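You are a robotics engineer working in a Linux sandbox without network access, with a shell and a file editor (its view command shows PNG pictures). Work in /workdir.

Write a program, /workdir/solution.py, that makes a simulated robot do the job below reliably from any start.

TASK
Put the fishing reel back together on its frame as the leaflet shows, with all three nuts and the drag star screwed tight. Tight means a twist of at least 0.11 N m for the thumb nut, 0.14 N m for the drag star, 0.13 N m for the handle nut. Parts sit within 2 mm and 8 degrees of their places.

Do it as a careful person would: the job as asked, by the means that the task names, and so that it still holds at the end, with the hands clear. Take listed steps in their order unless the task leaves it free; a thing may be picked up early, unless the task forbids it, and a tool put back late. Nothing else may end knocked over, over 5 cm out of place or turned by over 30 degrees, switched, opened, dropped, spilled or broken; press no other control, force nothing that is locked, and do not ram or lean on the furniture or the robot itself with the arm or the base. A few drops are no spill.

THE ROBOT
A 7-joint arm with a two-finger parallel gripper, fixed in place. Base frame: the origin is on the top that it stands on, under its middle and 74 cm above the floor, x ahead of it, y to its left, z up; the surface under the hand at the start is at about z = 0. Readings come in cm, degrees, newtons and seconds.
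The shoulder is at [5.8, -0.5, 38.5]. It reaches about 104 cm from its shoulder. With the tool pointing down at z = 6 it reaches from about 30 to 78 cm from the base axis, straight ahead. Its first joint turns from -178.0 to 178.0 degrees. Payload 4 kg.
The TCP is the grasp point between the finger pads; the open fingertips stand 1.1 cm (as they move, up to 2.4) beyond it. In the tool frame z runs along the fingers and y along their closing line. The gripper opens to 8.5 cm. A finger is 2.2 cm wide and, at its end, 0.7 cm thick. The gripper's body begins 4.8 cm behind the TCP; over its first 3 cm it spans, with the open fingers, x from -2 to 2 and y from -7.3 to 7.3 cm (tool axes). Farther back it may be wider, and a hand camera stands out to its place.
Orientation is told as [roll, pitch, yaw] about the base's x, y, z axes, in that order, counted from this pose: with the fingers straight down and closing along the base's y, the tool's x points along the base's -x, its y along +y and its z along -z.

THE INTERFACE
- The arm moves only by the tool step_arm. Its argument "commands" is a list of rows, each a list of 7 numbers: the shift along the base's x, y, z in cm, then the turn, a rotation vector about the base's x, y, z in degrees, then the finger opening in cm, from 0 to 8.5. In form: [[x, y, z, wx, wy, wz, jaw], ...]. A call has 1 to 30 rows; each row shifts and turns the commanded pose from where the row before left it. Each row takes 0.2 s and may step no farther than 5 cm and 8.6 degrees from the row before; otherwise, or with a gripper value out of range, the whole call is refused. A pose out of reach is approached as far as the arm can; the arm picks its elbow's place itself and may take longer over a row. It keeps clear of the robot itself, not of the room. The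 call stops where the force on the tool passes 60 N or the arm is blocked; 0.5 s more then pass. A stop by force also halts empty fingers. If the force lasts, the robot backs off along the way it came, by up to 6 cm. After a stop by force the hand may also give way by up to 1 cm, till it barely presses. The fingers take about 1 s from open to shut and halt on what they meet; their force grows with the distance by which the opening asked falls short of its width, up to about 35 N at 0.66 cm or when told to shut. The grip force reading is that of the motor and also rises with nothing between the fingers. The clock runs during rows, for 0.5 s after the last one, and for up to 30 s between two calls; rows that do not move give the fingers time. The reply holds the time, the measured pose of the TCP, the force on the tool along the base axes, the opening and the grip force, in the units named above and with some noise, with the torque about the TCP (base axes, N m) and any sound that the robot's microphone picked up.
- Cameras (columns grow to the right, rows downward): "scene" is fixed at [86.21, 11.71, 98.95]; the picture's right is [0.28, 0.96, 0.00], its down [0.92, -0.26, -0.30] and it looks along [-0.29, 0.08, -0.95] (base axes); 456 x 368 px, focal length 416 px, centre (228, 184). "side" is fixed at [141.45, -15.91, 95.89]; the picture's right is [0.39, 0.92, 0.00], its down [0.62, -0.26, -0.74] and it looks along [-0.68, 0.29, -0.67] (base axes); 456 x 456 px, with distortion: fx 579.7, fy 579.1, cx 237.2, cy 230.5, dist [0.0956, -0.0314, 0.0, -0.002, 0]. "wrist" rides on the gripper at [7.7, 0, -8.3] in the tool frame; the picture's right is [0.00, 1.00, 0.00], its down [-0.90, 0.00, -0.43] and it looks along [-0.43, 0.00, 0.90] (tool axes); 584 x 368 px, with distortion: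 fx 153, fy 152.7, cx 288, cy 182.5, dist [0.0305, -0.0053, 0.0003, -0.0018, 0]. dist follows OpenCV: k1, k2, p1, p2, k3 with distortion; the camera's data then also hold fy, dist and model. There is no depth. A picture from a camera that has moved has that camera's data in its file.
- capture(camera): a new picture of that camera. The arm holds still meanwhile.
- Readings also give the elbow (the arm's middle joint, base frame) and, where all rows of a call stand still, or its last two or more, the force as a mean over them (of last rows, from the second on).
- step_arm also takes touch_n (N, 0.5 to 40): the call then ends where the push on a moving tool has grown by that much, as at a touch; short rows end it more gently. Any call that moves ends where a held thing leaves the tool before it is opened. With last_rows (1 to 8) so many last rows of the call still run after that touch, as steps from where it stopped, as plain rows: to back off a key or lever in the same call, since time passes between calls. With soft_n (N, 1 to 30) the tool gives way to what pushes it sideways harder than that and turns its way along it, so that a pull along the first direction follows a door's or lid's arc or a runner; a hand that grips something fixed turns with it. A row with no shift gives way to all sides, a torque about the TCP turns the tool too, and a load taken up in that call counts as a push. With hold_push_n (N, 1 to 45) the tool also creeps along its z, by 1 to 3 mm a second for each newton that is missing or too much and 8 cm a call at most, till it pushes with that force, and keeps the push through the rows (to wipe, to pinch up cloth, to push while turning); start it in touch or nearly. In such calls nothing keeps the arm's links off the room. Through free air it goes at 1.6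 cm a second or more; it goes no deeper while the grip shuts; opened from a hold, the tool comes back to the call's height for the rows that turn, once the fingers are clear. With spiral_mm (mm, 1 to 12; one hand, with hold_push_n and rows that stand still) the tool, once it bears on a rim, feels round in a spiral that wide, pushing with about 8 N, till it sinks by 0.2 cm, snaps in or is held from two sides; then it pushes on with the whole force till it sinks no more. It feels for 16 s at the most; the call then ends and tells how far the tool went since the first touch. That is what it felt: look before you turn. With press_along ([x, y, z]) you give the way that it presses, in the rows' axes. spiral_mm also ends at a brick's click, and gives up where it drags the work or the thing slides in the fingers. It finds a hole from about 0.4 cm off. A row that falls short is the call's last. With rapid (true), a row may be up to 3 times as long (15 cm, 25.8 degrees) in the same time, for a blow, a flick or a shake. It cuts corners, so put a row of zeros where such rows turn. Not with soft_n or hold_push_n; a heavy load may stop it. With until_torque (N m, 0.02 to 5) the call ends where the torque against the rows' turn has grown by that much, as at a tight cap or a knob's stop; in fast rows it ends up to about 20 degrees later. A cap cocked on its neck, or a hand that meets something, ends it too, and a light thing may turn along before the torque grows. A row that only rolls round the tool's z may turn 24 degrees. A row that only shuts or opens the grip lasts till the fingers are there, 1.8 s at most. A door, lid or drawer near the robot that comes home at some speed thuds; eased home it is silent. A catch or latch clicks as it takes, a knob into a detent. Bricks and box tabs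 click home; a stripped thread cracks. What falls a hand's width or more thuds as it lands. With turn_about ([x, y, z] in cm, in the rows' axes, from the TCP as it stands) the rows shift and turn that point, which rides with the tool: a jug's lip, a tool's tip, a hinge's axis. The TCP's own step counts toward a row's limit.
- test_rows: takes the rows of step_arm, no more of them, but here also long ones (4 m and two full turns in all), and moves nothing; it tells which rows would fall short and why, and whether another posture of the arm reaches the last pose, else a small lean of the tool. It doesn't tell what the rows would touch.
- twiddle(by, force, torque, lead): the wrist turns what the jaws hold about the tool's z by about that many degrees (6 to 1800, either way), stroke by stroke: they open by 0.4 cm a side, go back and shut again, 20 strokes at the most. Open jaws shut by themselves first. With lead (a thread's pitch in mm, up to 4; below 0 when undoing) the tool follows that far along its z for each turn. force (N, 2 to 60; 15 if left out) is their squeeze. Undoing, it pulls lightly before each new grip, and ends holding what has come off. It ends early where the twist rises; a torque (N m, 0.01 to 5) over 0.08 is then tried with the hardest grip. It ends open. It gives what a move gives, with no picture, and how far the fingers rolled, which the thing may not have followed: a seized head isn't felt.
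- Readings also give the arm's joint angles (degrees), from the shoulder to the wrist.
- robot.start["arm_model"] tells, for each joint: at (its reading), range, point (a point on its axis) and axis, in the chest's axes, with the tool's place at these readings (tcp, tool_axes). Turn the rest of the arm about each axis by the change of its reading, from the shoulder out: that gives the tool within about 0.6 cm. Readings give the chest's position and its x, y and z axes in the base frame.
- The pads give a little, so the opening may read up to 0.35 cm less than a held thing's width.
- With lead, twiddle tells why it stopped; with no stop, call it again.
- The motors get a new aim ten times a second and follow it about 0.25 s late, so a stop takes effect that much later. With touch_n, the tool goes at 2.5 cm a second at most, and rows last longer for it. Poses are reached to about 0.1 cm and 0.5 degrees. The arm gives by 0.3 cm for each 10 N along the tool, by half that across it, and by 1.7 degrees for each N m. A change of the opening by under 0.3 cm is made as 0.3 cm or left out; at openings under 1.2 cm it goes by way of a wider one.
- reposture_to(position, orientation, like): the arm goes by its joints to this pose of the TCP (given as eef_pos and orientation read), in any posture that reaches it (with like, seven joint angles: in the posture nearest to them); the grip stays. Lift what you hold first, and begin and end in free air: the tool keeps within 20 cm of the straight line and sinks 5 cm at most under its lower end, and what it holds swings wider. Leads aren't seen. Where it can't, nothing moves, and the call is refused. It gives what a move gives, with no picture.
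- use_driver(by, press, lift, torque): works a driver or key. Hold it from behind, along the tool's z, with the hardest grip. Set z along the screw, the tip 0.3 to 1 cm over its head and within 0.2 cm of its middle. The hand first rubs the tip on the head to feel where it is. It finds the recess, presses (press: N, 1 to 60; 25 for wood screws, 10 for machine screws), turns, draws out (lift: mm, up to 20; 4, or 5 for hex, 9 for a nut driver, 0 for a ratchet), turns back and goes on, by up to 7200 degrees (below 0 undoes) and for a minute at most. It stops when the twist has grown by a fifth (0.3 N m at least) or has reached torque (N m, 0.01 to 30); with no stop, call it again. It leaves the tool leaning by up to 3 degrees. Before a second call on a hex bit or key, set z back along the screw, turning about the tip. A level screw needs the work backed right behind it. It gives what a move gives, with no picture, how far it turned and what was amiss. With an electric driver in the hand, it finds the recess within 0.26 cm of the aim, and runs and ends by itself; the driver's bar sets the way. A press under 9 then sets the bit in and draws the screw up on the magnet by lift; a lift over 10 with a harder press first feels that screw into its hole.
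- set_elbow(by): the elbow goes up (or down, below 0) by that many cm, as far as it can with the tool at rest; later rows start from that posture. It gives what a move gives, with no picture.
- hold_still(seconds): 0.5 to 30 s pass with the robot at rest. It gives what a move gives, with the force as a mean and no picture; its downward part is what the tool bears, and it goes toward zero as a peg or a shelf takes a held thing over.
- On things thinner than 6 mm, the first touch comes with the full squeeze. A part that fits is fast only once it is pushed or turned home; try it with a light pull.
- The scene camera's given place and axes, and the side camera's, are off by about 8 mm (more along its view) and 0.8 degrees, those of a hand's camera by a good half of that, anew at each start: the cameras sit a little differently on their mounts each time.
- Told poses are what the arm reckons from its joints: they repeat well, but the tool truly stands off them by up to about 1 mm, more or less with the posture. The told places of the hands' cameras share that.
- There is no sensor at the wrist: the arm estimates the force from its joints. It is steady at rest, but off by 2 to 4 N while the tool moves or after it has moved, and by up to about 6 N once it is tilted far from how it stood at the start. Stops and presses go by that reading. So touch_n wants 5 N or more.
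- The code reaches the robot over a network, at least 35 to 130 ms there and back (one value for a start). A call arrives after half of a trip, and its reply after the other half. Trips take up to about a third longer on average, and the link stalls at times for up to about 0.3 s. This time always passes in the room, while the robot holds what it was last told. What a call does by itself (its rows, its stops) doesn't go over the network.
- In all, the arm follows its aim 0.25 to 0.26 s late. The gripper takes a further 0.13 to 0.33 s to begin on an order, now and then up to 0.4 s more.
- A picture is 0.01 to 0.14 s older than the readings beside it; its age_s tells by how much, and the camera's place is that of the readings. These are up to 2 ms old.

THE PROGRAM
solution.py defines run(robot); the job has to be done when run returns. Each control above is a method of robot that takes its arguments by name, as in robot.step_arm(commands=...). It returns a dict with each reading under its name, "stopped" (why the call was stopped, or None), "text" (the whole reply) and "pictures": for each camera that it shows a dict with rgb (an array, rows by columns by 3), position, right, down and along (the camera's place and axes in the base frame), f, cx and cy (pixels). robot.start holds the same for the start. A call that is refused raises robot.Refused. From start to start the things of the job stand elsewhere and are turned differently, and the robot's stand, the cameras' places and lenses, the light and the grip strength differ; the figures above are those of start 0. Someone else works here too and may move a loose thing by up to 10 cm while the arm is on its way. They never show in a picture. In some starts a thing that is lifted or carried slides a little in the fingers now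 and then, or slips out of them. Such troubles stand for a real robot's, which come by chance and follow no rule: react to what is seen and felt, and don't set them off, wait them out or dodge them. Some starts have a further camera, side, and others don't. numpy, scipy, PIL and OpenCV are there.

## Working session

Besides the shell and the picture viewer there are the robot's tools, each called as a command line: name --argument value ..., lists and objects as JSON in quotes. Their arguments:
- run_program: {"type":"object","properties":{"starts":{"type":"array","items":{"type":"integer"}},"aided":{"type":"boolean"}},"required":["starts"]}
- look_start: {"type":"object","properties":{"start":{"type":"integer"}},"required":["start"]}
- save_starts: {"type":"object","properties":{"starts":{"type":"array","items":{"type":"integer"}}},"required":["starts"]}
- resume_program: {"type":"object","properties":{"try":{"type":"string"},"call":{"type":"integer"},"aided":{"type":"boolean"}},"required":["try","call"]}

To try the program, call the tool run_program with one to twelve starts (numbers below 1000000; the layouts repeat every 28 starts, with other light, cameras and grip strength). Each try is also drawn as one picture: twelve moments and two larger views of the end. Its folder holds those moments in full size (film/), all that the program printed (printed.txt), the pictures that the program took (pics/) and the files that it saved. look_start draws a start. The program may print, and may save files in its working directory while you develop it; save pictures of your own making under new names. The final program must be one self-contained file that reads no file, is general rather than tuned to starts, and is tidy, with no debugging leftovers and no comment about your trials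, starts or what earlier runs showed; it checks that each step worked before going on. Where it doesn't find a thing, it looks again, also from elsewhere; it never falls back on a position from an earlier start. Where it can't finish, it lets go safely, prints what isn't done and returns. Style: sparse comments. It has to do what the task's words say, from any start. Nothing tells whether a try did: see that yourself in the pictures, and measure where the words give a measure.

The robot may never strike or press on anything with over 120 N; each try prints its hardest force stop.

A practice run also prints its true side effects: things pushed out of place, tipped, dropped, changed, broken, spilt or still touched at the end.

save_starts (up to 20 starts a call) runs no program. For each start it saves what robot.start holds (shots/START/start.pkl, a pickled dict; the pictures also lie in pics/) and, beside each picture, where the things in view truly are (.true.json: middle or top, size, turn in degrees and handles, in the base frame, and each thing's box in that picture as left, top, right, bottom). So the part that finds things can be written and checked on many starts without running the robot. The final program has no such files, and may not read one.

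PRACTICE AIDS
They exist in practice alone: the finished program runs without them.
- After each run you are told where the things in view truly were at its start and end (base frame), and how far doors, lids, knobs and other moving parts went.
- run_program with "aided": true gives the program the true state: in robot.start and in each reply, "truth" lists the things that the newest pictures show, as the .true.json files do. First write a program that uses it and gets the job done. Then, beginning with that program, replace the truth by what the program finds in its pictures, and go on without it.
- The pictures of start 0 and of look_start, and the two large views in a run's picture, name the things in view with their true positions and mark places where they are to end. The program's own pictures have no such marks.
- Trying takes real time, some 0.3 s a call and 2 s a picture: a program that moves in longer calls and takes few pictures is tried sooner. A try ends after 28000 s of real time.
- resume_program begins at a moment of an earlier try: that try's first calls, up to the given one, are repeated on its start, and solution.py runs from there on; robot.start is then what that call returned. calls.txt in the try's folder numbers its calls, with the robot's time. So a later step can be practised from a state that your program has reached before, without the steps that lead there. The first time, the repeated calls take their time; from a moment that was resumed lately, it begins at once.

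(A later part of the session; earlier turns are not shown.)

```bash
cd /workdir; cat src/g_bench.py src/b_parts.py
```

```text
# ---------------------------------------------------------------- the bench

OUTLOOKS = (-30, 9), (-30, -15), (0, -18), (30, -15), (30, 9), (0, 12)
SAFE_HEIGHT = 9.
HOLDERS = BLOCK, PEG


class Bench:
    """The robot with what it knows of the table."""

    def __init__(self, robot):
        self.robot, self.arm = robot, Arm(robot)
        self.lens = inverse(self.arm.tool) @ View(robot.start['pictures']['wrist']).told
        self.mount = np.zeros(6)
        self.frame = self.leaflet = None
        self.things = [Thing(kind) for kind in [seat.kind for seat in SEATS] + list(HOLDERS)]
        self.spots = []

    def picture(self):
        picture = self.robot.capture(camera='wrist')['pictures']['wrist']
        return View(picture, self.mount, self.lens, self.arm.width)

    def known(self, *without):
        things = [Thing(STAND, np.eye(4)), Thing(FRAME, self.frame), Thing(LEAFLET, self.leaflet), *self.things]
        return [thing for thing in things if thing.pose is not None and thing not in without]

    def obstacles(self, *without):
        return np.vstack([thing.cloud for thing in self.known(*without)])

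    def pieces(self, *without):
        return [piece for thing in self.known(*without) for piece in thing.pieces]

    def travel(self, goal):
        self.arm.obstacles = self.obstacles()
        self.arm.travel(goal)

    def viewpoint(self, target, height, side=None):
        """A tool pose that has the camera as nearly over the target as the arm can bring it."""
        self.arm.obstacles = self.obstacles()
        bearing, options = self.arm.bearing(target), []
        side = bearing if side is None else side
        for turn, tilt, pull in itertools.product(range(-180, 180, 30), range(-30, 46, 15), range(-24, 25, 4)):
            axes = pointing(side + turn, tilt)
            eye = target + rz(bearing) @ (pull, 0, height)
            x, y, z = (target - eye) @ axes
            if -.6 * z < x < .12 * z and abs(y) < .8 * z:
                options.append((abs(pull) + abs(tilt) / 6 + abs(turn) / 45, pose(eye - axes @ CAMERA, axes)))
        for _, tool in sorted(options, key=lambda option: option[0]):
            if self.arm.free(tool, 2.5):
                return tool
        raise Trouble('no place to look from')

    def look(self, target, height, side=None):
        self.travel(self.viewpoint(np.asarray(target, float), height, side))
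        return self.picture()

    def find_frame(self):
        """Finds the frame and the leaflet, and corrects the hand camera's mounting on the way."""
        self.arm.floor = 27.5
        self.arm.move(raised(self.arm.aim, max(0, 33 - self.arm.aim[2, 3])))
        spots = [spot_frame(View(picture), (35, 10), 70) for picture in self.robot.start['pictures'].values()]
        targets = [where[:3, 3] for score, where in sorted(spots, key=lambda spot: -spot[0]) if score > .05]
        targets += [self.arm.shoulder * (1, 1, 0) + rz(bearing) @ (50, 0, 0) for bearing in (30, -10, 70, -50)]
        for target in targets:
            score, frame = spot_frame(self.look(target, 42), target, 35)
            if score > .12:
                break
        else:
            raise Trouble('the frame was not found')
        views = [self.look(frame[:3, 3], 42)]
        self.frame, self.arm.floor = spot_frame(views[0], frame[:3, 3], 16)[1], SAFE_HEIGHT
        middle, bearing = self.frame[:3, 3], self.arm.bearing(self.frame[:3, 3])
        for turn, height, ahead in ((90, 27, -4), (150, 16.5, 0), (75, 16.5, -5), (0, 16.5, 0),
                                    (-75, 16.5, -5), (-150, 16.5, 0), (-90, 27, 4)):
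            self.travel(pose(middle + rz(bearing + turn) @ (ahead, 0, height), pointing(bearing + turn)))
            views.append(self.picture())
        self.mount, self.frame = calibrate(views[1:], self.frame)
        views = [view.correct(self.mount) for view in views]
        self.leaflet = spot_leaflet(views, self.frame)
        log('calibrated', self.mount, self.frame[:2, 3], heading(self.frame[:3, 0]), 'leaflet', self.leaflet[:2, 3], heading(self.leaflet[:3, 0]))
        return views

    def prepare(self):
        for tries_left in (2, 1, 0):
            try:
                return self.survey(self.find_frame(), (False, True))
            except Trouble:
                if not tries_left:
                    raise

    def missing(self):
        return [thing for thing in self.things if thing.pose is None and thing.kind.grips]

    def identify(self, views, middle, half, passes=(True,)):
        """Gives a pose to each thing that has none and shows in the views."""
        search = Search(views, middle, half, self.pieces())
        for leaning in passes:
            wanted = [thing for thing in self.things if thing.pose is None]
            for kind, where in search.assign([thing.kind for thing in wanted], leaning):
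                thing = next(thing for thing in wanted if thing.kind is kind and thing.pose is None)
                thing.pose, thing.askew, thing.doubt = where, False, max(thing.doubt, TIPPED if leaning else SURE)
                log('found', kind.name, where[:3, 3], heading(where[:3, 0]), where[2, 2])
            if not self.missing():
                break
        return search

    def survey(self, views, passes=(True,)):
        """Looks over the whole table, and again from other places while a part is missing."""
        outlooks = [apply(self.frame, (x, y, 0)) for x, y in OUTLOOKS]
        others = [self.arm.shoulder * (1, 1, 0) + rz(bearing) @ (reach, 0, 0)
                  for reach, way in ((28, 1), (72, -1)) for bearing in range(-60, 101, 40)[::way]]
        for targets in (outlooks, others):
            views += self.overlook([(target, 30) for target in targets])
            search = self.identify(views, self.frame[:2, 3], 66, passes)
            self.spots = self.spots or search.open_spots()
            if not self.missing():
                break

    def overlook(self, outlooks):
        """Views taken with the hand high over whatever may lie on the table."""
        self.arm.floor, views = SAFE_HEIGHT, []
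        for outlook in outlooks:
            with suppress(Trouble):
                views.append(self.look(*outlook))
        self.arm.floor = 0.
        return views

    def lose(self, thing, place):
        """Forgets where the thing is, and the holder that it may have been moved with."""
        thing.pose, thing.last_seen = None, place * (1, 1, 0)
        for other in self.things:
            if other.kind in HOLDERS and other.pose is not None and apart(other.pose, pose(place)) < 1:
                other.pose = None

    def backed(self, views, thing):
        return [view.against(self.known(thing)) for view in views]

    def strays(self, thing, views, middle, half):
        supports = [other.cloud for other in self.known(thing) if other.kind not in (STAND, LEAFLET)]
        return strays(views, thing.kind, middle, half, np.vstack(supports))

    def leads(self, thing):
        """Poses at which a lost thing may be: round where it was last seen, round the reel, then anywhere."""
        views, middle = [], self.frame[:3, 3]
        for place, half in ((thing.last_seen, 27), (middle, 27), (middle, 66)):
            if place is None:
                continue
            log('SEEK', thing.kind.name, place, half)
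            thing.pose = None
            if half < 30:
                sides = self.arm.bearing(place) + np.array([90, 0, -90])
                views += self.overlook([(place + rz(side) @ (7, 0, 0), 27, side) for side in sides])
                self.identify(views, place, half)
            else:
                self.survey(views)
            if thing.pose is not None:
                yield thing.pose
            for spot in self.strays(thing, self.backed(views, thing), place, half):
                thing.doubt, thing.askew = FALLEN, True
                yield centred(thing.kind, np.eye(3), spot)

    def flanking(self):
        """Views from either side of where the hand is."""
        middle, views = self.arm.aim, []
        for offset in (9, -9):
            tool = middle @ pose((0, offset, 0))
            if self.arm.free(tool, 2):
                self.travel(tool)
                views.append(self.picture())
        return views

    def confirm(self, thing, views, leans=()):
        """Refines the thing's pose from close views, trying these other leans too, and tells whether it is there."""
        if thing.askew:
            views = self.backed(views, thing)
            masks = in_sight(views, thing.kind.centre(thing.pose)[2])
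        else:
            holders = [other for other in self.things if other.kind in HOLDERS]
            masks = [masked(view, self.pieces(thing, *holders), thing) for view in views]
        guesses = [[thing.pose]] + [postures(thing.kind, pose(thing.middle), lean) for lean in leans]
        where = ranked(views, masks, thing.kind, [best_fit(views, masks, thing.kind, poses) for poses in guesses])[0]
        score = min(rating(some, masks, thing.kind, where) for some in (views, views[:1]))
        shows = Patch(views[0], thing.kind, where, masks[0], ring=3).presence() > .1
        log('confirm', thing.kind.name, where[:3, 3], 'moved', apart(where, thing.pose), 'up', where[2, 2], 'score', score, len(views), leans or '', 'pres', Patch(views[0], thing.kind, where, masks[0], ring=3).presence(), 'askew' if thing.askew else '')
        if score > FAIR if thing.askew else score > POOR and shows:
            thing.pose = where
        return thing.pose is where

    def examine(self, thing):
        """Makes sure of a thing's pose from close by; returns the view from above, or None if it is not there."""
        expected, view = thing.pose, self.look(thing.middle + thing.footing * UP, 18 + thing.kind.face)
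        tag('look', thing.kind.name, thing.pose)
        if thing.doubt == SURE and self.confirm(thing, [view]) and apart(thing.pose, expected) < .5:
            return view
        views, leans = [view] + self.flanking(), () if thing.askew else (0, *thing.kind.leans)
        if thing.doubt == FALLEN:
            backed, priors = self.backed(views, thing), [] if thing.askew else [thing.pose]
            for place in self.strays(thing, backed, thing.middle, thing.kind.radius + 2)[:1]:
                (thing.pose, thing.askew), leans = fallen_pose(backed, thing.kind, place, priors), ()
        return view if self.confirm(thing, views, leans) else None

    def locate(self, thing):
        """Finds a thing, brings its neighbours up to date and returns the view from above."""
        view = thing.pose is not None and self.examine(thing)
        if not view and thing.pose is not None:
            self.lose(thing, thing.middle)
        fresh = (lead for lead in self.leads(thing) if all(apart(lead, dud) > 2 for dud in thing.duds))
        leads = itertools.chain(fresh, self.leads(thing))
        while not view:
            thing.pose = next(leads, None)
            if thing.pose is None:
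                raise Impasse(f'the {thing.kind.name} was not found')
            with suppress(Trouble):
                view = self.examine(thing)
        for other in self.known(thing):
            loose = not other.fitted if other.kind.grips else other.kind in HOLDERS and thing.doubt == FALLEN
            if loose and apart(other.pose, thing.pose) < other.kind.radius + 6:
                self.confirm(other, [view])
        return view

    def inspect(self, place):
        """Views of a place on the reel."""
        view = self.look(place, 15)
        return [view] + self.flanking()

    def reel(self, *without):
        return [Thing(FRAME, self.frame)] + [thing for thing in self.things if thing.fitted and thing not in without]
# ---------------------------------------------------------------- the things

# Colours are given as multiples of the table's colour.
TABLE = (1., 1., 1.)
PALE = (1.6, 1.3, 1.19)
STEEL = (1.33, 1.07, .94)
CHROME = (.95, .79, .69)
DARK = (.53, .43, .39)
BLACK = (.38, .32, .3)
HOLE = (.33, .29, .26)
BRASS = (1.5, .97, .42)
WOOD = (1.45, .92, .53)
RED = (1.1, .39, .35)
ORANGE = (1.9, .82, .42)
LINE = (1.25, 1.1, .33)
PAPER = (1.75, 1.4, 1.17)
METALS = STEEL, CHROME, BRASS


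@dataclass
class Solid:
    """A convex prism; a hole is a solid of which only the ends show."""
    outline: np.ndarray
    bottom: float
    top: float
    colour: tuple
    hole: bool = False

    @property
    def ends(self):
        return np.vstack([level(self.outline, self.bottom), level(self.outline, self.top)])


def rod(radius, bottom, top, colour, x=0., y=0.):
    return Solid(circle(radius, x, y), bottom, top, colour)


def bore(radius, bottom, top, x=0., y=0.):
    return Solid(circle(radius, x, y, 16), bottom, top, HOLE, True)


TILTS = 0, -8, 8, -16, 16, -24, 24, -30, 30, -38, 38, -45, 45, -52, 52, -60, 60, -75, 75, -90, 90


def fingertip(opening):
    """How far the fingertips stand beyond the TCP."""
    return np.sqrt(5.75 ** 2 - (opening / 2 - .55) ** 2) - 3.3


@dataclass
class Grip:
    """Where the fingertips go in the part's axes, the headings that the hand may have there, how far it may tilt,
    and whether it comes from the part's underside."""
    place: tuple
    width: float
    sides: tuple = range(0, 360, 15)
    steepest: float = 90.
    under: bool = False

    def holds(self):
        """Poses of the tool in the part's axes, each with its cost."""
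        flip, shifts = spin((180 * self.under, 0, 0)), (0, -.35, .35, -.7, .7)[:5 if 1 < self.width < 4 else 3]
        for side, tilt, shift in itertools.product(self.sides, TILTS, shifts):
            if abs(tilt) <= self.steepest:
                axes, ahead = flip @ pointing(side, tilt), rz(side)[:, 0]
                beyond = shift + np.sign(tilt) * np.interp(abs(tilt), (0, 33, 45, 90), (-1.1, 0, 0, .6))
                tcp = self.place + flip @ ahead * beyond + axes @ (1.1 * np.sign(tilt), 0, -fingertip(self.width))
                yield pose(tcp, axes), abs(tilt), bool(tilt) + 3 * abs(shift) + .8 * abs(self.place @ ahead)


class EndGrip(Grip):
    """A grip on the two ends of a part that lies on its side."""

    def holds(self):
        for side, half, shift in itertools.product(self.sides, (0, 180), (0, -.5, .5)):
            axes = rz(side) @ spin((90, 0, 0)) @ rz(half)
            yield pose(self.place + axes @ (shift, 0, .6 - fingertip(self.width)), axes), 0, 3 + 3 * abs(shift)


@dataclass(eq=False)
class Kind:
    """A shape with the height of the face that shows from above. The first grip is the one to fit it with;
    symmetry is the turn after which it looks the same, and leans are the other ways in which it may rest."""
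    name: str
    solids: list
    face: float
    grips: tuple = ()
    symmetry: int = 0
    leans: tuple = ()

    def __post_init__(self):
        self.cloud = np.vstack([surface_points(s) for s in self.solids if not s.hole])
        self.radius = np.hypot(self.cloud[:, 0], self.cloud[:, 1]).max()
        self.colours = list(dict.fromkeys(s.colour for s in self.solids))
        self.palette = np.array([TABLE] + [np.multiply(c, light) for c in self.colours for light in (1, .75)])
        self.ends = np.vstack([s.ends for s in self.solids])
        self.topples = heading((self.cloud[:, 2].mean(), self.solids[0].outline[:, 1].max()))

    def middle(self, standing):
        return np.r_[bounds(self.ends).mean(0)[:2], self.face if standing else self.cloud[:, 2].mean()]

    def centre(self, where):
        return apply(where, self.middle(False))

    def yaws(self, lean, step):
        return range(0, 360 if lean % 180 else self.symmetry or 1, step)

    def grounded(self, axes):
        """The pose with these axes in which it touches the ground and has its middle over the origin."""
        return pose(-np.r_[(axes @ self.middle(axes[2, 2] > .7))[:2], (self.ends @ axes[2]).min()], axes)

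    def resting(self, lean):
        return self.grounded(spin((lean, 0, 0)))


def surface_points(solid):
    closed = np.vstack([solid.outline, solid.outline[:1]])
    run = np.r_[0, np.cumsum(np.linalg.norm(np.diff(closed, axis=0), axis=1))]
    spacing = .5 if run[-1] < 60 else 1.2
    stations = np.linspace(0, run[-1], max(8, int(run[-1] / spacing)), endpoint=False)
    rim = np.c_[np.interp(stations, run, closed[:, 0]), np.interp(stations, run, closed[:, 1])]
    heights = np.linspace(solid.bottom, solid.top, 2 + int((solid.top - solid.bottom) / (3 * spacing)))
    inner = (rim[::2] + rim.mean(0)) / 2
    return np.vstack([level(rim, z) for z in heights] + [level(inner, solid.top)])


STUDS = [(-3.55, .62), (3.55, .62)]
SHAFT = (0., -2.73)
SCREWS = [(x, y, 2.05) for x in (-6.8, 6.8) for y in (-4.5, 4.5)]
EGG = hull(circle(4.4, corners=48), circle(2.45, *SHAFT, corners=32))
LOBES = [hull(circle(.85, *at * .4, corners=12), circle(.36, *at * 1.92, corners=12)) for at in circle(1, corners=6)]

FRAME = Kind('frame', [
    Solid(rectangle(16, 11.4), 0, 2, WOOD), *[rod(.42, 2, 2.05, STEEL, x, y) for x, y, _ in SCREWS],
    rod(4.5, 2, 2.6, CHROME), rod(4.05, 2.6, 2.61, RED), rod(1.15, 2.6, 3.2, BRASS), bore(.45, 2.6, 3.2),
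    *[Solid(rectangle(1.7, 2, x), 2, 3.4, BLACK) for x in (-5.3, 5.3)],
    *[rod(.42, 3.4, 3.5, STEEL, x) for x in (-5.43, 5.43)],
    Solid(rectangle(2.5, .5, 0, 3.75), 4.4, 6.6, STEEL), Solid(rectangle(6.5, .4, 0, 4.65), 4.8, 6.2, STEEL),
    *[rod(.3, 2.6, 8.4, CHROME, x, y) for x, y in [(-1.25, 3.5), (1.25, 3.5), (-2.1, -3.05), (2.1, -3.05)]],
    *[rod(.4, 2.6, 8.4, CHROME, *at) for at in STUDS], *[rod(.22, 8.4, 13, STEEL, *at) for at in STUDS]],
    2.2, symmetry=180)
SPOOL = Kind('line spool', [
    rod(.4, 0, .9, CHROME), rod(2.87, .9, 1.1, STEEL), rod(2.6, 1.1, 5.5, LINE), rod(2.87, 5.5, 5.7, STEEL),
    rod(.4, 5.7, 8.1, CHROME)], 5.7, [Grip((0, 0, 6.15), .78)], leans=(19, 90))
PLATE = Kind('bridge plate', [
    Solid(EGG, 0, .5, PALE), bore(.42, 0, .5), *[bore(.28, 0, .5, *at) for at in STUDS],
    rod(.4, .5, 4.7, CHROME, *SHAFT), rod(.3, 4.7, 7.3, CHROME, *SHAFT)], .5,
    [Grip((*SHAFT, 1.2), .8), EndGrip((0, 3.4, .25), .5, (-15, 0, 15))], 360, (108,))
PINION = Kind('pinion', [rod(.8, 0, 1.4, BRASS), bore(.42, 0, 1.4)], 1.4,
              [Grip((0, 0, .1), 1.52), EndGrip((0, 0, .7), 1.4)], leans=(90,))
GEAR = Kind('main gear', [rod(1.8, 0, 1, BRASS), bore(.42, 0, 1)], 1., [Grip((0, 0, .1), 3.45)], leans=(90,))
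WASHER = Kind('drag washer', [rod(1.4, 0, .3, DARK), bore(.42, 0, .3)], .3, [Grip((0, 0, -.25), 2.8)])
SLEEVE = Kind('drag sleeve', [rod(1.4, 0, .3, CHROME), rod(.65, .3, 2.8, STEEL), bore(.42, 0, 2.8)],
              .3, [Grip((0, 0, .7), 1.29), EndGrip((0, 0, 1.4), 2.8)], leans=(107,))
COVER = Kind('side cover', [
    Solid(EGG, 0, 2.3, RED), bore(.75, 0, 2.3, *SHAFT), *[bore(.28, 0, 2.3, *at) for at in STUDS],
    rod(.93, 2.3, 3.6, STEEL)], 2.3, [Grip((0, 0, 2.55), 1.8)], 360)
THUMB_NUT = Kind('thumb nut', [rod(.45, 0, .4, STEEL), rod(.9, .4, 1.5, STEEL), bore(.24, 0, 1.5)], 1.5,
                 [Grip((0, 0, .1), 1.74), Grip((0, 0, 1.45), 1.74, under=True), EndGrip((0, 0, .75), 1.5)],
                 leans=(48, 90, 180))
STAR = Kind('drag star', [rod(1.3, 0, .8, DARK), *[Solid(lobe, 0, .8, DARK) for lobe in LOBES], bore(.38, 0, .8)], .8,
            [Grip((0, 0, .05), 4.18, range(0, 360, 60), 0), Grip((0, 0, .05), 4.5, range(30, 360, 60)),
             Grip((0, 0, .75), 4.5, range(30, 360, 60), under=True)], 60, (90,))
STAR_OVERTURNED = pose((0, 0, STAR.face), spin((180, 0, 0)))
HANDLE = Kind('paddle handle', [
    Solid(hull(circle(.88, -4.75), circle(.88, 4.75)), 0, .45, STEEL), bore(.33, 0, .45),
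    *[rod(.9, .45, 3, BLACK, x) for x in (-4.75, 4.75)]], .8,
    [Grip((0, 0, 0), 1.78, (0, 180)), Grip((-4.75, 0, .7), 1.8), Grip((4.75, 0, .7), 1.8)], 180, (90,))
HANDLE_NUT = Kind('handle nut', [rod(1.03, 0, 1.48, ORANGE), rod(.55, 1.48, 1.8, ORANGE), bore(.3, 0, 1)], 1.48,
                  [Grip((0, 0, .1), 2.07), Grip((0, 0, 1.45), 2.07, under=True), EndGrip((0, 0, .9), 1.8)],
                  leans=(90, 140, 180))
BLOCK = Kind('spool block', [Solid(rectangle(7, 7), 0, 1.4, WOOD), bore(.5, 0, 1.4)], 1.4, symmetry=90)
PEG = Kind('washer peg', [Solid(rectangle(4, 4), 0, .8, WOOD), rod(.8, .8, 1.5, WOOD), rod(.35, 1.5, 2.1, WOOD)],
           .8, symmetry=90)
PEGGED = Kind('washer on its peg', PEG.solids + [rod(1.4, 1.5, 1.8, DARK)], .8, symmetry=90)
BLOCKED = Kind('spool in its block', BLOCK.solids[:1] + [replace(s, bottom=s.bottom + .5, top=s.top + .5)
                                                         for s in SPOOL.solids[1:]], 6.2, symmetry=90)
STACKS = {PEGGED: {PEG: 0, WASHER: 1.5}, BLOCKED: {BLOCK: 0, SPOOL: .5}}
SCREW = Kind('screw head', [rod(.42, -.05, 0, STEEL)], 0.)
BUSHING = Kind('bushing', [rod(1.15, -.6, 0, BRASS), bore(.45, -.6, 0)], 0.)
MARKS = [(SCREW, at) for at in SCREWS] + [(SCREW, (x, 0, 3.5)) for x in (-5.43, 5.43)] + [(BUSHING, (0, 0, 3.2))]


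def sheet_points(across, up):
    """Points of the leaflet's sloping sheet, in its own axes."""
    across, up = np.broadcast_arrays(across, up)
    return np.stack([across, up * .47 - 9.65, up * .883], -1).reshape(-1, 3)


LEAFLET = Kind('leaflet', [Solid(rectangle(42, 19.3 - .73 * z, 0, .165 * z), z, z + 1.5, PAPER)
                           for z in np.arange(0, 26, 1.5)], 26.5)


@dataclass
class Seat:
    """A part's place in the frame's axes, the heights of its foot where it first meets a rod and where it
    comes to rest unturned, and for a nut the twist that is tight in N m and the pitch in mm."""
    kind: Kind
    place: tuple
    entry: float
    rest: float = None
    tight: float = 0.
    lead: float = 0.

    def __post_init__(self):
        self.rest = self.rest or self.place[2]


SEATS = [
    Seat(SPOOL, (0, 0, 2.5), 13), Seat(PLATE, (0, 0, 8.4), 13), Seat(PINION, (0, 0, 8.9), 13),
    Seat(GEAR, (*SHAFT, 8.9), 15.7), Seat(WASHER, (*SHAFT, 9.9), 15.7), Seat(SLEEVE, (*SHAFT, 10.2), 15.7),
    Seat(COVER, (0, 0, 8.9), 15.7), *[Seat(THUMB_NUT, (*stud, 11.3), 13, 11.8, .11, .8) for stud in STUDS],
    Seat(STAR, (*SHAFT, 13), 15.7, 13.4, .14, 1.25), Seat(HANDLE, (*SHAFT, 13.9), 15.7),
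    Seat(HANDLE_NUT, (*SHAFT, 14.4), 15.7, 15, .13, 1)]
```

```bash
cd /workdir; cat src/a_base.py src/c_arm.py
```

```text
"""Reassembles the fishing reel. Lengths are in cm and angles in degrees; poses are 4x4 matrices."""
import itertools
import re
from contextlib import suppress
from copy import copy
from dataclasses import dataclass, replace

import cv2
import numpy as np
from scipy.ndimage import gaussian_filter
from scipy.optimize import least_squares
from scipy.spatial import KDTree
from scipy.spatial.transform import Rotation

UP = np.array([0., 0., 1.])
TOOL_DOWN = np.diag([-1., 1., -1.])


class Trouble(Exception):
    """A step did not work out, and may be tried again."""


class Slip(Trouble):
    """What the hand held has left it, at the place that is given."""


class Impasse(Exception):
    """The job cannot be finished."""


# ---------------------------------------------------------------- geometry

def spin(vector):
    return cv2.Rodrigues(np.radians(np.asarray(vector, float)))[0]


def spin_of(axes):
    return Rotation.from_matrix(axes).as_rotvec(degrees=True)


def rz(angle):
    return spin([0, 0, angle])


def ry(angle):
    return spin([0, angle, 0])


def wrap(angle, period=360):
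    return (angle + period / 2) % period - period / 2


def turn_between(a, b):
    return np.linalg.norm(spin_of(a[:3, :3] @ b[:3, :3].T))


def heading(vector):
    return np.degrees(np.arctan2(vector[1], vector[0]))


def pose(place=(0, 0, 0), axes=np.eye(3)):
    result = np.eye(4)
    result[:3, :3], result[:3, 3] = axes, place
    return result


def flat(x, y, yaw=0., z=0.):
    return pose((x, y, z), rz(yaw))


def shifted(where, by):
    return pose(by) @ where


def raised(where, by):
    return shifted(where, by * UP)


def apply(where, points):
    return np.asarray(points, float) @ where[:3, :3].T + where[:3, 3]


def inverse(where):
    return pose(-where[:3, 3] @ where[:3, :3], where[:3, :3].T)


def apart(a, b):
    return np.linalg.norm(a[:2, 3] - b[:2, 3])


def distance(a, b):
    return np.linalg.norm(a[:3, 3] - b[:3, 3])


def upright(where):
    return where[2, 2] > .998


def lean_of(where):
    return np.degrees(np.arccos(np.clip(where[2, 2], -1, 1)))


def slant(tool):
    """How far the fingers are from pointing straight down."""
    return 180 - lean_of(tool)


def pointing(side, tilt=0.):
    """Tool axes with the camera toward the heading side and the fingers swung that way by tilt."""
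    return rz(side + 180) @ ry(tilt) @ TOOL_DOWN


def bounds(points):
    return np.array([points.min(0), points.max(0)])


def circle(radius, x=0., y=0., corners=24):
    angles = np.linspace(0, 2 * np.pi, corners, endpoint=False)
    return np.c_[x + radius * np.cos(angles), y + radius * np.sin(angles)]


def rectangle(length, width, x=0., y=0.):
    return np.array([[1, 1], [-1, 1], [-1, -1], [1, -1]]) * [length / 2, width / 2] + [x, y]


def hull(*outlines):
    return cv2.convexHull(np.vstack(outlines).astype('f4'))[:, 0].astype(float)


def level(outline, z):
    return np.c_[outline, np.full(len(outline), z)]

# ---------------------------------------------------------------- the arm

CAMERA = np.array([7.7, 0., -8.3])
TOUCH = 8.
HIGHEST_SWING = 78      # beyond this turn of the first joint the upper arm nears the stand's pole
STAND = Kind('stand', [Solid(rectangle(21, 34.5, 1.5, 4.75), 7, 10, DARK), rod(11, 0, 7, DARK),
                       rod(4.8, 10, 30, DARK, 6), rod(3.2, 10, 70, DARK, -5.5, 17.5)], 10.)
STAND.cloud = np.vstack([STAND.cloud, *itertools.product(np.arange(-3, 12, 1.5), np.arange(-12, 22, 1.5), (7, 10))])


def hand_boxes(opening):
    """The hand as boxes in tool axes, each a low and a high corner; the two pads come first."""
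    tip, half = fingertip(opening), opening / 2
    pad = np.array([(-1.1, half, tip - 3.75), (1.1, half + .75, tip)])
    link = np.array([(-1.8, half + .1, tip - 7.2), (1.8, half + 3.2, tip - 3.7)])
    return np.array([
        pad, np.sort(pad * [1, -1, 1], 0), link, np.sort(link * [1, -1, 1], 0),
        [(-2, -7.3, -9), (2, 7.3, -4.8)], [(-4.4, -4.4, -31), (4.4, 4.4, -7.8)],
        [(-6.2, -2.2, -12), (10, 2.2, -7.4)], [(0, -4.8, -17), (8.5, 4.8, -12)]])


def corners(box):
    return np.array(list(itertools.product(*np.transpose(box))))


def segment_gap(points, a, b):
    share = np.clip((points - a) @ (b - a) / np.dot(b - a, b - a), 0, 1)
    return np.linalg.norm(points - a - share[:, None] * (b - a), axis=1).min()


@dataclass
class Load:
    """What the hand holds: its pose in the tool's axes as reckoned and as first seen, its box, its width,
    and how far it could slide down without leaving the fingers."""
    held: np.ndarray
    seen: np.ndarray
    box: np.ndarray
    width: float
    slack: float


def box_gap(boxes, where, points):
    local = (points - where[:3, 3]) @ where[:3, :3]
    local = local[(abs(local[:, :2]) < 16).all(1) & (local[:, 2] < 16), None]
    outside = np.maximum(boxes[:, 0] - local, local - boxes[:, 1])
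    return (np.linalg.norm(np.maximum(outside, 0), axis=2) + np.minimum(outside.max(2), 0)).min(initial=9.)


def lowest(boxes, where):
    return where[2, 3] + np.minimum(boxes[:, 0] * where[2, :3], boxes[:, 1] * where[2, :3]).sum(1).min()


class Arm:
    def __init__(self, robot):
        self.robot = robot
        model = robot.start['arm_model']
        points = np.array(model['point']) + robot.start['chest position']
        tcp = np.array(model['tcp']) + robot.start['chest position']
        self.shoulder = np.r_[points[0, :2], points[1, 2]]
        self.links = np.linalg.norm(np.diff([points[1], points[3], points[5], tcp], axis=0), axis=1)
        self.limits = np.array(model['range'], float) + [4, -4]
        self.obstacles = STAND.cloud
        self.floor = 0.
        self.load = None
        self.note(robot.start)
        self.aim, self.jaw = self.tool, min(self.width, 8.5)

    def note(self, reply):
        self.reply = reply
        axes = Rotation.from_euler('xyz', reply['orientation'], degrees=True).as_matrix() @ TOOL_DOWN
        self.tool = pose(reply['eef_pos'], axes)
        self.joints = np.array(reply['joint angles'], float)
        self.width = reply['gripper_width']
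        if self.load and (abs(self.width - self.load.width) > .6 or 'left the tool' in (reply['stopped'] or '')):
            self.load, self.aim = None, self.tool
            raise Slip(self.tool[:3, 3])
        return reply

    def bearing(self, place):
        return heading(place[:2] - self.shoulder[:2])

    def reach(self, place):
        return np.linalg.norm(place[:2] - self.shoulder[:2])

    def skeleton(self, joints):
        """The elbow, the wrist and the tool's pose at these joint angles."""
        upper = rz(joints[0]) @ ry(joints[1])
        fore = upper @ rz(-joints[2]) @ ry(joints[3])
        axes = fore @ rz(-joints[4]) @ ry(joints[5]) @ rz(180 - joints[6])
        elbow = self.shoulder + self.links[0] * upper[:, 2]
        wrist = elbow + self.links[1] * fore[:, 2]
        return elbow, wrist, pose(wrist + self.links[2] * axes[:, 2], axes)

    def solve(self, goal, strict=True):
        """Joint angles for a tool pose, the elbow as high as the pole allows; None if out of reach."""
        upper_arm, forearm, hand = self.links
        span = goal[:3, 3] - hand * goal[:3, 2] - self.shoulder
        length = np.linalg.norm(span)
        if not 26 < length < upper_arm + forearm - .7:
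            return None
        along = span / length
        above = UP - along[2] * along
        above /= np.linalg.norm(above)
        lean = np.arccos((upper_arm ** 2 + length ** 2 - forearm ** 2) / (2 * upper_arm * length))
        for swivel in range(0, 75, 4):
            arm = np.cos(lean) * along + np.sin(lean) * spin(along * swivel) @ above
            first = heading(span) + wrap(heading(arm) - heading(span), 180)
            if first <= HIGHEST_SWING:
                break
        second = np.degrees(np.arctan2(arm @ rz(first)[:, 0], arm[2]))
        upper = rz(first) @ ry(second)
        fore = (span - upper_arm * arm) @ upper / forearm
        third, fourth = -heading(fore), np.degrees(np.arccos(np.clip(fore[2], -1, 1)))
        rest = (upper @ rz(-third) @ ry(fourth)).T @ goal[:3, :3]
        fifth = -wrap(heading(rest[:, 2]), 180)
        rest = rz(fifth) @ rest
        sixth = np.degrees(np.arctan2(rest[0, 2], rest[2, 2]))
        seventh = wrap(180 - heading((ry(-sixth) @ rest)[:, 0]))
        joints = np.array([first, second, third, fourth, fifth, sixth, seventh])
        fits = (joints > self.limits[:, 0]).all() and (joints < self.limits[:, 1]).all()
        fits = fits and first <= HIGHEST_SWING and (abs(sixth) > 10 or abs(fifth) < 20)
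        return joints if fits or not strict else None

    def continued(self, joints, tool):
        """The joint angles that these turn into as the tool goes straight to a pose nearby."""
        usual = self.solve(tool, strict=False)
        wrist_over = usual * (1, 1, 1, 1, 1, -1, 1) + (0, 0, 0, 0, 180, 0, 180)
        return joints + min(wrap(usual - joints), wrap(wrist_over - joints), key=np.linalg.norm)

    def clearance(self, tool, opening=None, load=None, obstacles=None, elbow=None, sag=False):
        """The least gap between the table or the obstacles and the hand, what it holds and the forearm."""
        boxes = hand_boxes(self.jaw if opening is None else opening)
        points = self.obstacles if obstacles is None else obstacles
        gaps = [box_gap(boxes, tool, points), lowest(boxes[2:], tool)]
        if self.floor:
            gaps.append(lowest(boxes, tool) - self.floor)
        if load:
            for where in (tool @ load.held, raised(tool @ load.held, -sag * load.slack)):
                gaps += [box_gap(load.box[None], where, points), lowest(load.box[None], where)]
        if elbow is not None:
            wrist = tool[:3, 3] - self.links[2] * tool[:3, 2]
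            gaps += [segment_gap(points, wrist, elbow) - 6, wrist[2] - 6]
        return min(gaps)

    def free(self, tool, margin, strict=True, **hand):
        joints = self.solve(tool, strict)
        return joints is not None and self.clearance(tool, elbow=self.skeleton(joints)[0], **hand) >= margin

    def rows(self, start, goal, pace):
        shift, turn = goal[:3, 3] - start[:3, 3], spin_of(goal[:3, :3] @ start[:3, :3].T)
        count = max(1, int(np.ceil(max(np.linalg.norm(shift) / pace, np.linalg.norm(turn) / 8))))
        return [[*map(float, np.r_[shift, turn] / count), float(self.jaw)] for _ in range(count)]

    def send(self, rows, goal, **options):
        """Runs the rows and tells whether they came to their end."""
        for first in range(0, len(rows), 30):
            if self.note(self.robot.step_arm(commands=rows[first:first + 30], **options))['stopped']:
                self.aim = self.tool
                return False
        self.aim = goal
        return True

    def move(self, goal, pace=4., **options):
        if not self.send(self.rows(self.aim, goal, pace), goal, **options) and distance(self.tool, goal) > 1:
            raise Trouble('the arm was stopped on its way')

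    def touch(self, goal, pace):
        """Moves toward the goal till the hand, or what it holds, meets something."""
        self.send(self.rows(self.aim, goal, pace), goal, touch_n=TOUCH)

    def approach(self, goal):
        """Feels its way to a pose and tells whether it got there; a stop may be a mere jolt of the force reading."""
        for _ in range(3):
            self.touch(goal, 1.)
            if distance(self.tool, goal) < .35:
                return True
        return False

    def settle(self, goal, pace=2.):
        """Moves to the goal and takes out what the readings still differ by."""
        self.move(goal, pace)
        for _ in range(3):
            rise = goal[2, 3] - self.tool[2, 3]
            there = apart(goal, self.tool) < .03 and abs(rise) < .06 and turn_between(goal, self.tool) < .35
            if there or np.linalg.norm(self.reply['force']) > 2 * TOUCH:
                break
            self.aim = self.tool
            self.move(goal)

    def grip(self, opening):
        self.jaw = float(np.clip(opening, 0, 8.5))
        self.note(self.robot.step_arm(commands=[[0, 0, 0, 0, 0, 0, self.jaw]]))
        return self.width

    def feel_round(self, width):
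        """Presses down and feels round for a hole."""
        self.note(self.robot.step_arm(commands=[[0, 0, 0, 0, 0, 0, self.jaw]] * 3, hold_push_n=10, spiral_mm=width,
                                      press_along=[0, 0, -1]))
        self.aim = self.tool

    def wiggle(self):
        """Circles and rocks the tool a little while it presses down."""
        phase = np.linspace(0, 4 * np.pi, 29)
        swell = np.minimum(1, np.minimum(phase, phase[::-1]) / 2.5)[:, None]
        waves = np.cos(phase[:, None] * (1, 1, 0, 1.5, 1.5, 1.5) - np.radians((0, 90, 0, 0, 90, 90)))
        steps = np.diff(swell * waves * (.25, .25, 0, 1.7, 1.7, 1.2), axis=0).tolist()
        self.note(self.robot.step_arm(commands=[step + [self.jaw] for step in steps], hold_push_n=7,
                                      press_along=[0, 0, -1]))
        self.aim = self.tool

    def twiddle(self, by, torque, lead):
        """Turns a nut; tells how far the fingers rolled and the twist at which they stopped."""
        reply = self.note(self.robot.twiddle(by=by, torque=torque, lead=lead))
        self.aim, self.jaw, stop = self.tool, self.width, reply['stopped'] or ''
        slipping = re.search(r'about ([\d.]+) N m', stop)
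        return float(reply['fingers rolled']), float(slipping[1]) if slipping else torque * ('torque asked' in stop)

    def sweep(self, start, end):
        count = int(abs(end - start).max() / 3) + 2
        return [self.skeleton(start + share * (end - start)) for share in np.linspace(0, 1, count)]

    def ray(self, tool, way, margin, hand):
        """Every third centimetre of the straight line along which the tool goes that way unhindered."""
        spots = ((length, shifted(tool, way * length)) for length in range(1, 33))
        return list(itertools.takewhile(lambda pair: self.free(pair[1], margin, strict=False, **hand), spots))[2::3]

    def exits(self, tool, joints, hand):
        """Poses in free air straight above or behind this one, or else beside it, with their joint angles."""
        margin = min(self.clearance(tool, **hand) - .3, .5)
        usual = [UP] if slant(tool) < 8 else [UP, -tool[:3, 2], rz(heading(-tool[:3, 2])) @ (.97, 0, .24)]
        for ways, least in ((usual, margin), (level(circle(.9, corners=8), .44), max(margin, .1))):
            spots = [(0, tool)] + [pair for way in ways for pair in self.ray(tool, way, least, hand)]
            found = [(length, spot, self.continued(joints, spot) if length else joints)
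                     for length, spot in spots if self.clearance(spot, sag=True, **hand) >= 1.5]
            if found:
                break
        return found

    def route(self, goal, hand):
        """How far and where to go straight out, and the postures to swing through from there."""
        if (posture := self.solve(goal)) is None:
            raise Trouble('a pose is out of reach')
        ways = itertools.product(self.exits(self.aim, self.joints, hand), self.exits(goal, posture, hand))
        ways = sorted(ways, key=lambda pair: pair[0][0] + 2 * pair[1][0])
        for detour in (False, True):
            for (length, out, start), (_, into, end) in ways:
                legs = [(into, end)]
                if detour:
                    bearing = (self.bearing(out[:3, 3]) + self.bearing(into[:3, 3])) / 2
                    via = pose(self.shoulder + rz(bearing) @ (45, 0, 0), pointing(bearing))
                    legs.insert(0, (via, self.solve(via, strict=False)))
                postures = [start] + [joints for _, joints in legs]
                if all(self.clearance(tool, elbow=elbow, sag=True, **hand) >= 1.5
                       for a, b in zip(postures, postures[1:]) for elbow, _, tool in self.sweep(a, b)):
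                    return length, out, legs
        raise Trouble('no clear way for the arm')

    def reposture(self, goal, joints):
        angles = Rotation.from_matrix(goal[:3, :3] @ TOOL_DOWN).as_euler('xyz', degrees=True)
        self.note(self.robot.reposture_to(position=goal[:3, 3].tolist(), orientation=angles.tolist(),
                                          like=joints.tolist()))
        self.aim = self.tool if self.reply['stopped'] else goal
        if distance(self.tool, goal) > 1:
            self.move(raised(self.tool, 3), 1.)
            raise Trouble('the arm fell short of its goal')

    def swing(self, goal, joints, splits=3):
        """Goes by the joints to a posture, in legs so short that the arm takes no other way than this."""
        path = np.array([tool[:3, 3] for _, _, tool in self.sweep(self.joints, joints)])
        line = np.linspace(path[0], path[-1], len(path))
        if not splits or np.linalg.norm(path - line, axis=1).max() < 14 and line[:, 2].min() - path[:, 2].min() < 3.5:
            with suppress(self.robot.Refused):
                return self.reposture(goal, joints)
        if not splits:
            raise Trouble('the arm found no way to its goal')
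        middle = (self.joints + joints) / 2
        self.swing(self.skeleton(middle)[2], middle, splits - 1)
        self.swing(goal, joints, splits - 1)

    def travel(self, goal):
        """Goes through free air to a pose, round what is known to be in the way."""
        for _ in range(8):
            length, out, legs = self.route(goal, dict(opening=min(self.width, 8.5), load=self.load))
            if not length:
                break
            self.move(out)
        else:
            raise Trouble('no clear way for the arm')
        for spot, joints in legs:
            self.swing(spot, joints)
        if not np.allclose(goal, self.aim):
            self.move(goal, **dict(touch_n=TOUCH) if self.load else {})
```

```bash
cd /workdir; sed -n 262,278p runs/037_start250/calls.txt | cut -c1-330; cat runs/037_start250/printed.txt | head -20; ls runs/037_start250/pics | sed -n 1,400p | tr '\n' ' ' | grep -o '3[01][0-9]_[a-z]*.png' | tr '\n' ' '; ls dev; cat dev/t_seat.py | head -50
```

```text
262 732.9 s capture
263 735.0 s step_arm
264 736.5 s reposture_to
265 736.6 s capture
266 737.4 s step_arm
267 739.6 s step_arm
268 740.7 s step_arm
269 740.8 s capture
270 741.8 s step_arm
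271 744.2 s step_arm
272 746.5 s reposture_to
273 749.2 s reposture_to
274 749.2 s capture
275 753.2 s reposture_to
276 753.3 s capture
277 757.3 s reposture_to
278 757.3 s capture
The thumb nut slipped out of the fingers; looking for it.
Trying again, as the grip missed the thumb nut.
Trying again, as the grip missed the thumb nut.
Trying again, as there is no way to take hold of the thumb nut.
Trying again, as there is no way to take hold of the thumb nut.
Trying again, as the thumb nut has moved.
Trying again, as the thumb nut has moved.
Trying again, as the grip missed the thumb nut.
Trying again, as the thumb nut has moved.
Trying again, as the thumb nut has moved.
Trying again, as the grip missed the thumb nut.
Trying again, as the grip missed the thumb nut.
Stopped: the grip missed the thumb nut. Not done: thumb nut, drag star, paddle handle, handle nut.
300_wrist.png 303_wrist.png 307_wrist.png 312_wrist.png 314_wrist.png 316_wrist.png 318_wrist.png __pycache__
ba1.py
build.sh
cal28.pkl
devtail.py
ed.py
exp_asm.py
final.sh
frames.pkl
g1.py
g2.py
layouts.pkl
leaf.py
leans.pkl
load.py
m19.npy
m_crank.py
m_data.py
m_drag.py
m_drop.py
m_drop2.py
m_ease.py
m_main.py
m_offsets.py
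m_settle.py
m_stage.py
m_strip.py
m_torque.py
m_wind.py
m_wind2.py
mkresume.py
p1.py
p2.py
p3.py
p4.py
p5.py
p6.py
reproj.pkl
sd.pkl
show.sh
slides.pkl
solution_028.py
solution_037.py
src_v1
src_v2
src_v3
src_v4
src_v5
src_v5b
src_v6
src_v7
src_v8
src_v9
stat1.py
t_216.py
t_216b.py
t_234.py
t_any.py
t_any2.py
t_back.py
t_bias.py
t_chain.py
t_crop.py
t_dims.py
t_drops.py
t_egg.py
t_end.py
t_end2.py
t_end3.py
t_fallen.py
t_hand.py
t_hfit.py
t_hh.py
t_hm.py
t_hyaw.py
t_lean0.py
t_lean1.py
t_lobe.py
t_lp.py
t_lying.py
t_nut.py
t_odd.py
t_off.py
t_peak.py
t_plan.py
t_plate.py
t_plate2.py
t_pres.py
t_pres2.py
t_repo.py
t_reproj.py
t_res.py
t_sd.py
t_search.py
t_seat.py
t_shaft.py
t_shove.py
t_show.py
t_slide.py
t_slide2.py
t_slips.py
t_star.py
t_tr.py
t_truth.py
t_yaw.py
t_yaw2.py
v.py
vis.py
xlib.py
yaw2.pkl
import glob,pickle,importlib.util,numpy as np
from unittest.mock import MagicMock
spec=importlib.util.spec_from_file_location('sol','/workdir/solution.py'); S=importlib.util.module_from_spec(spec)
import sys; sys.modules['sol']=S; spec.loader.exec_module(S)
seen=set()
for d in sorted(glob.glob('/workdir/runs/03[0-26]_start*')):
    i=int(d.split('start')[1])
    if i%28 in seen: continue
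    try: r=pickle.load(open(d+'/rec.pkl','rb'))
    except Exception as e: print(d,e); continue
    seen.add(i%28)
    robot=MagicMock(); robot.start=r['start']
    j=S.Job(robot); j.frame,j.leaflet=r['extra']['frame'],r['extra']['leaflet']
    for th,seat in list(zip(j.things,S.SEATS))[:9]: th.pose,th.fitted=j.frame@S.pose(seat.place),True
    star,seat=j.things[9],S.SEATS[9]
    hold=next(S.STAR.grips[0].holds())[0]
    n=sum(j.placing(star,hold,[j.frame@S.flat(*seat.place[:2],y,seat.rest)],seat.entry+S.HOVER-seat.rest,-.05) is not None for y in range(0,360,60))
    print(i%28,n,end=' | ')
print(len(seen))
# the new tightening sequence on a stub
j.things[10].pose=j.frame@S.pose(S.SEATS[10].place); nut=j.things[11]; nut.pose=j.frame@S.pose(S.SEATS[11].place)
calls=[]; skews=iter([-12,-12,1])
j.arm.move=lambda *a,**k:calls.append('move'); j.embrace=lambda n:calls.append('embrace'); j.gauge=lambda h:(calls.append('gauge'),next(skews))[1]
j.screw=lambda n,s,by,t:(calls.append((by,round(t,2))),t)[1]; j.crank=lambda h,by:calls.append(('crank',h.kind.name,by))
j.tighten(nut,S.SEATS[11]); print(calls)
```

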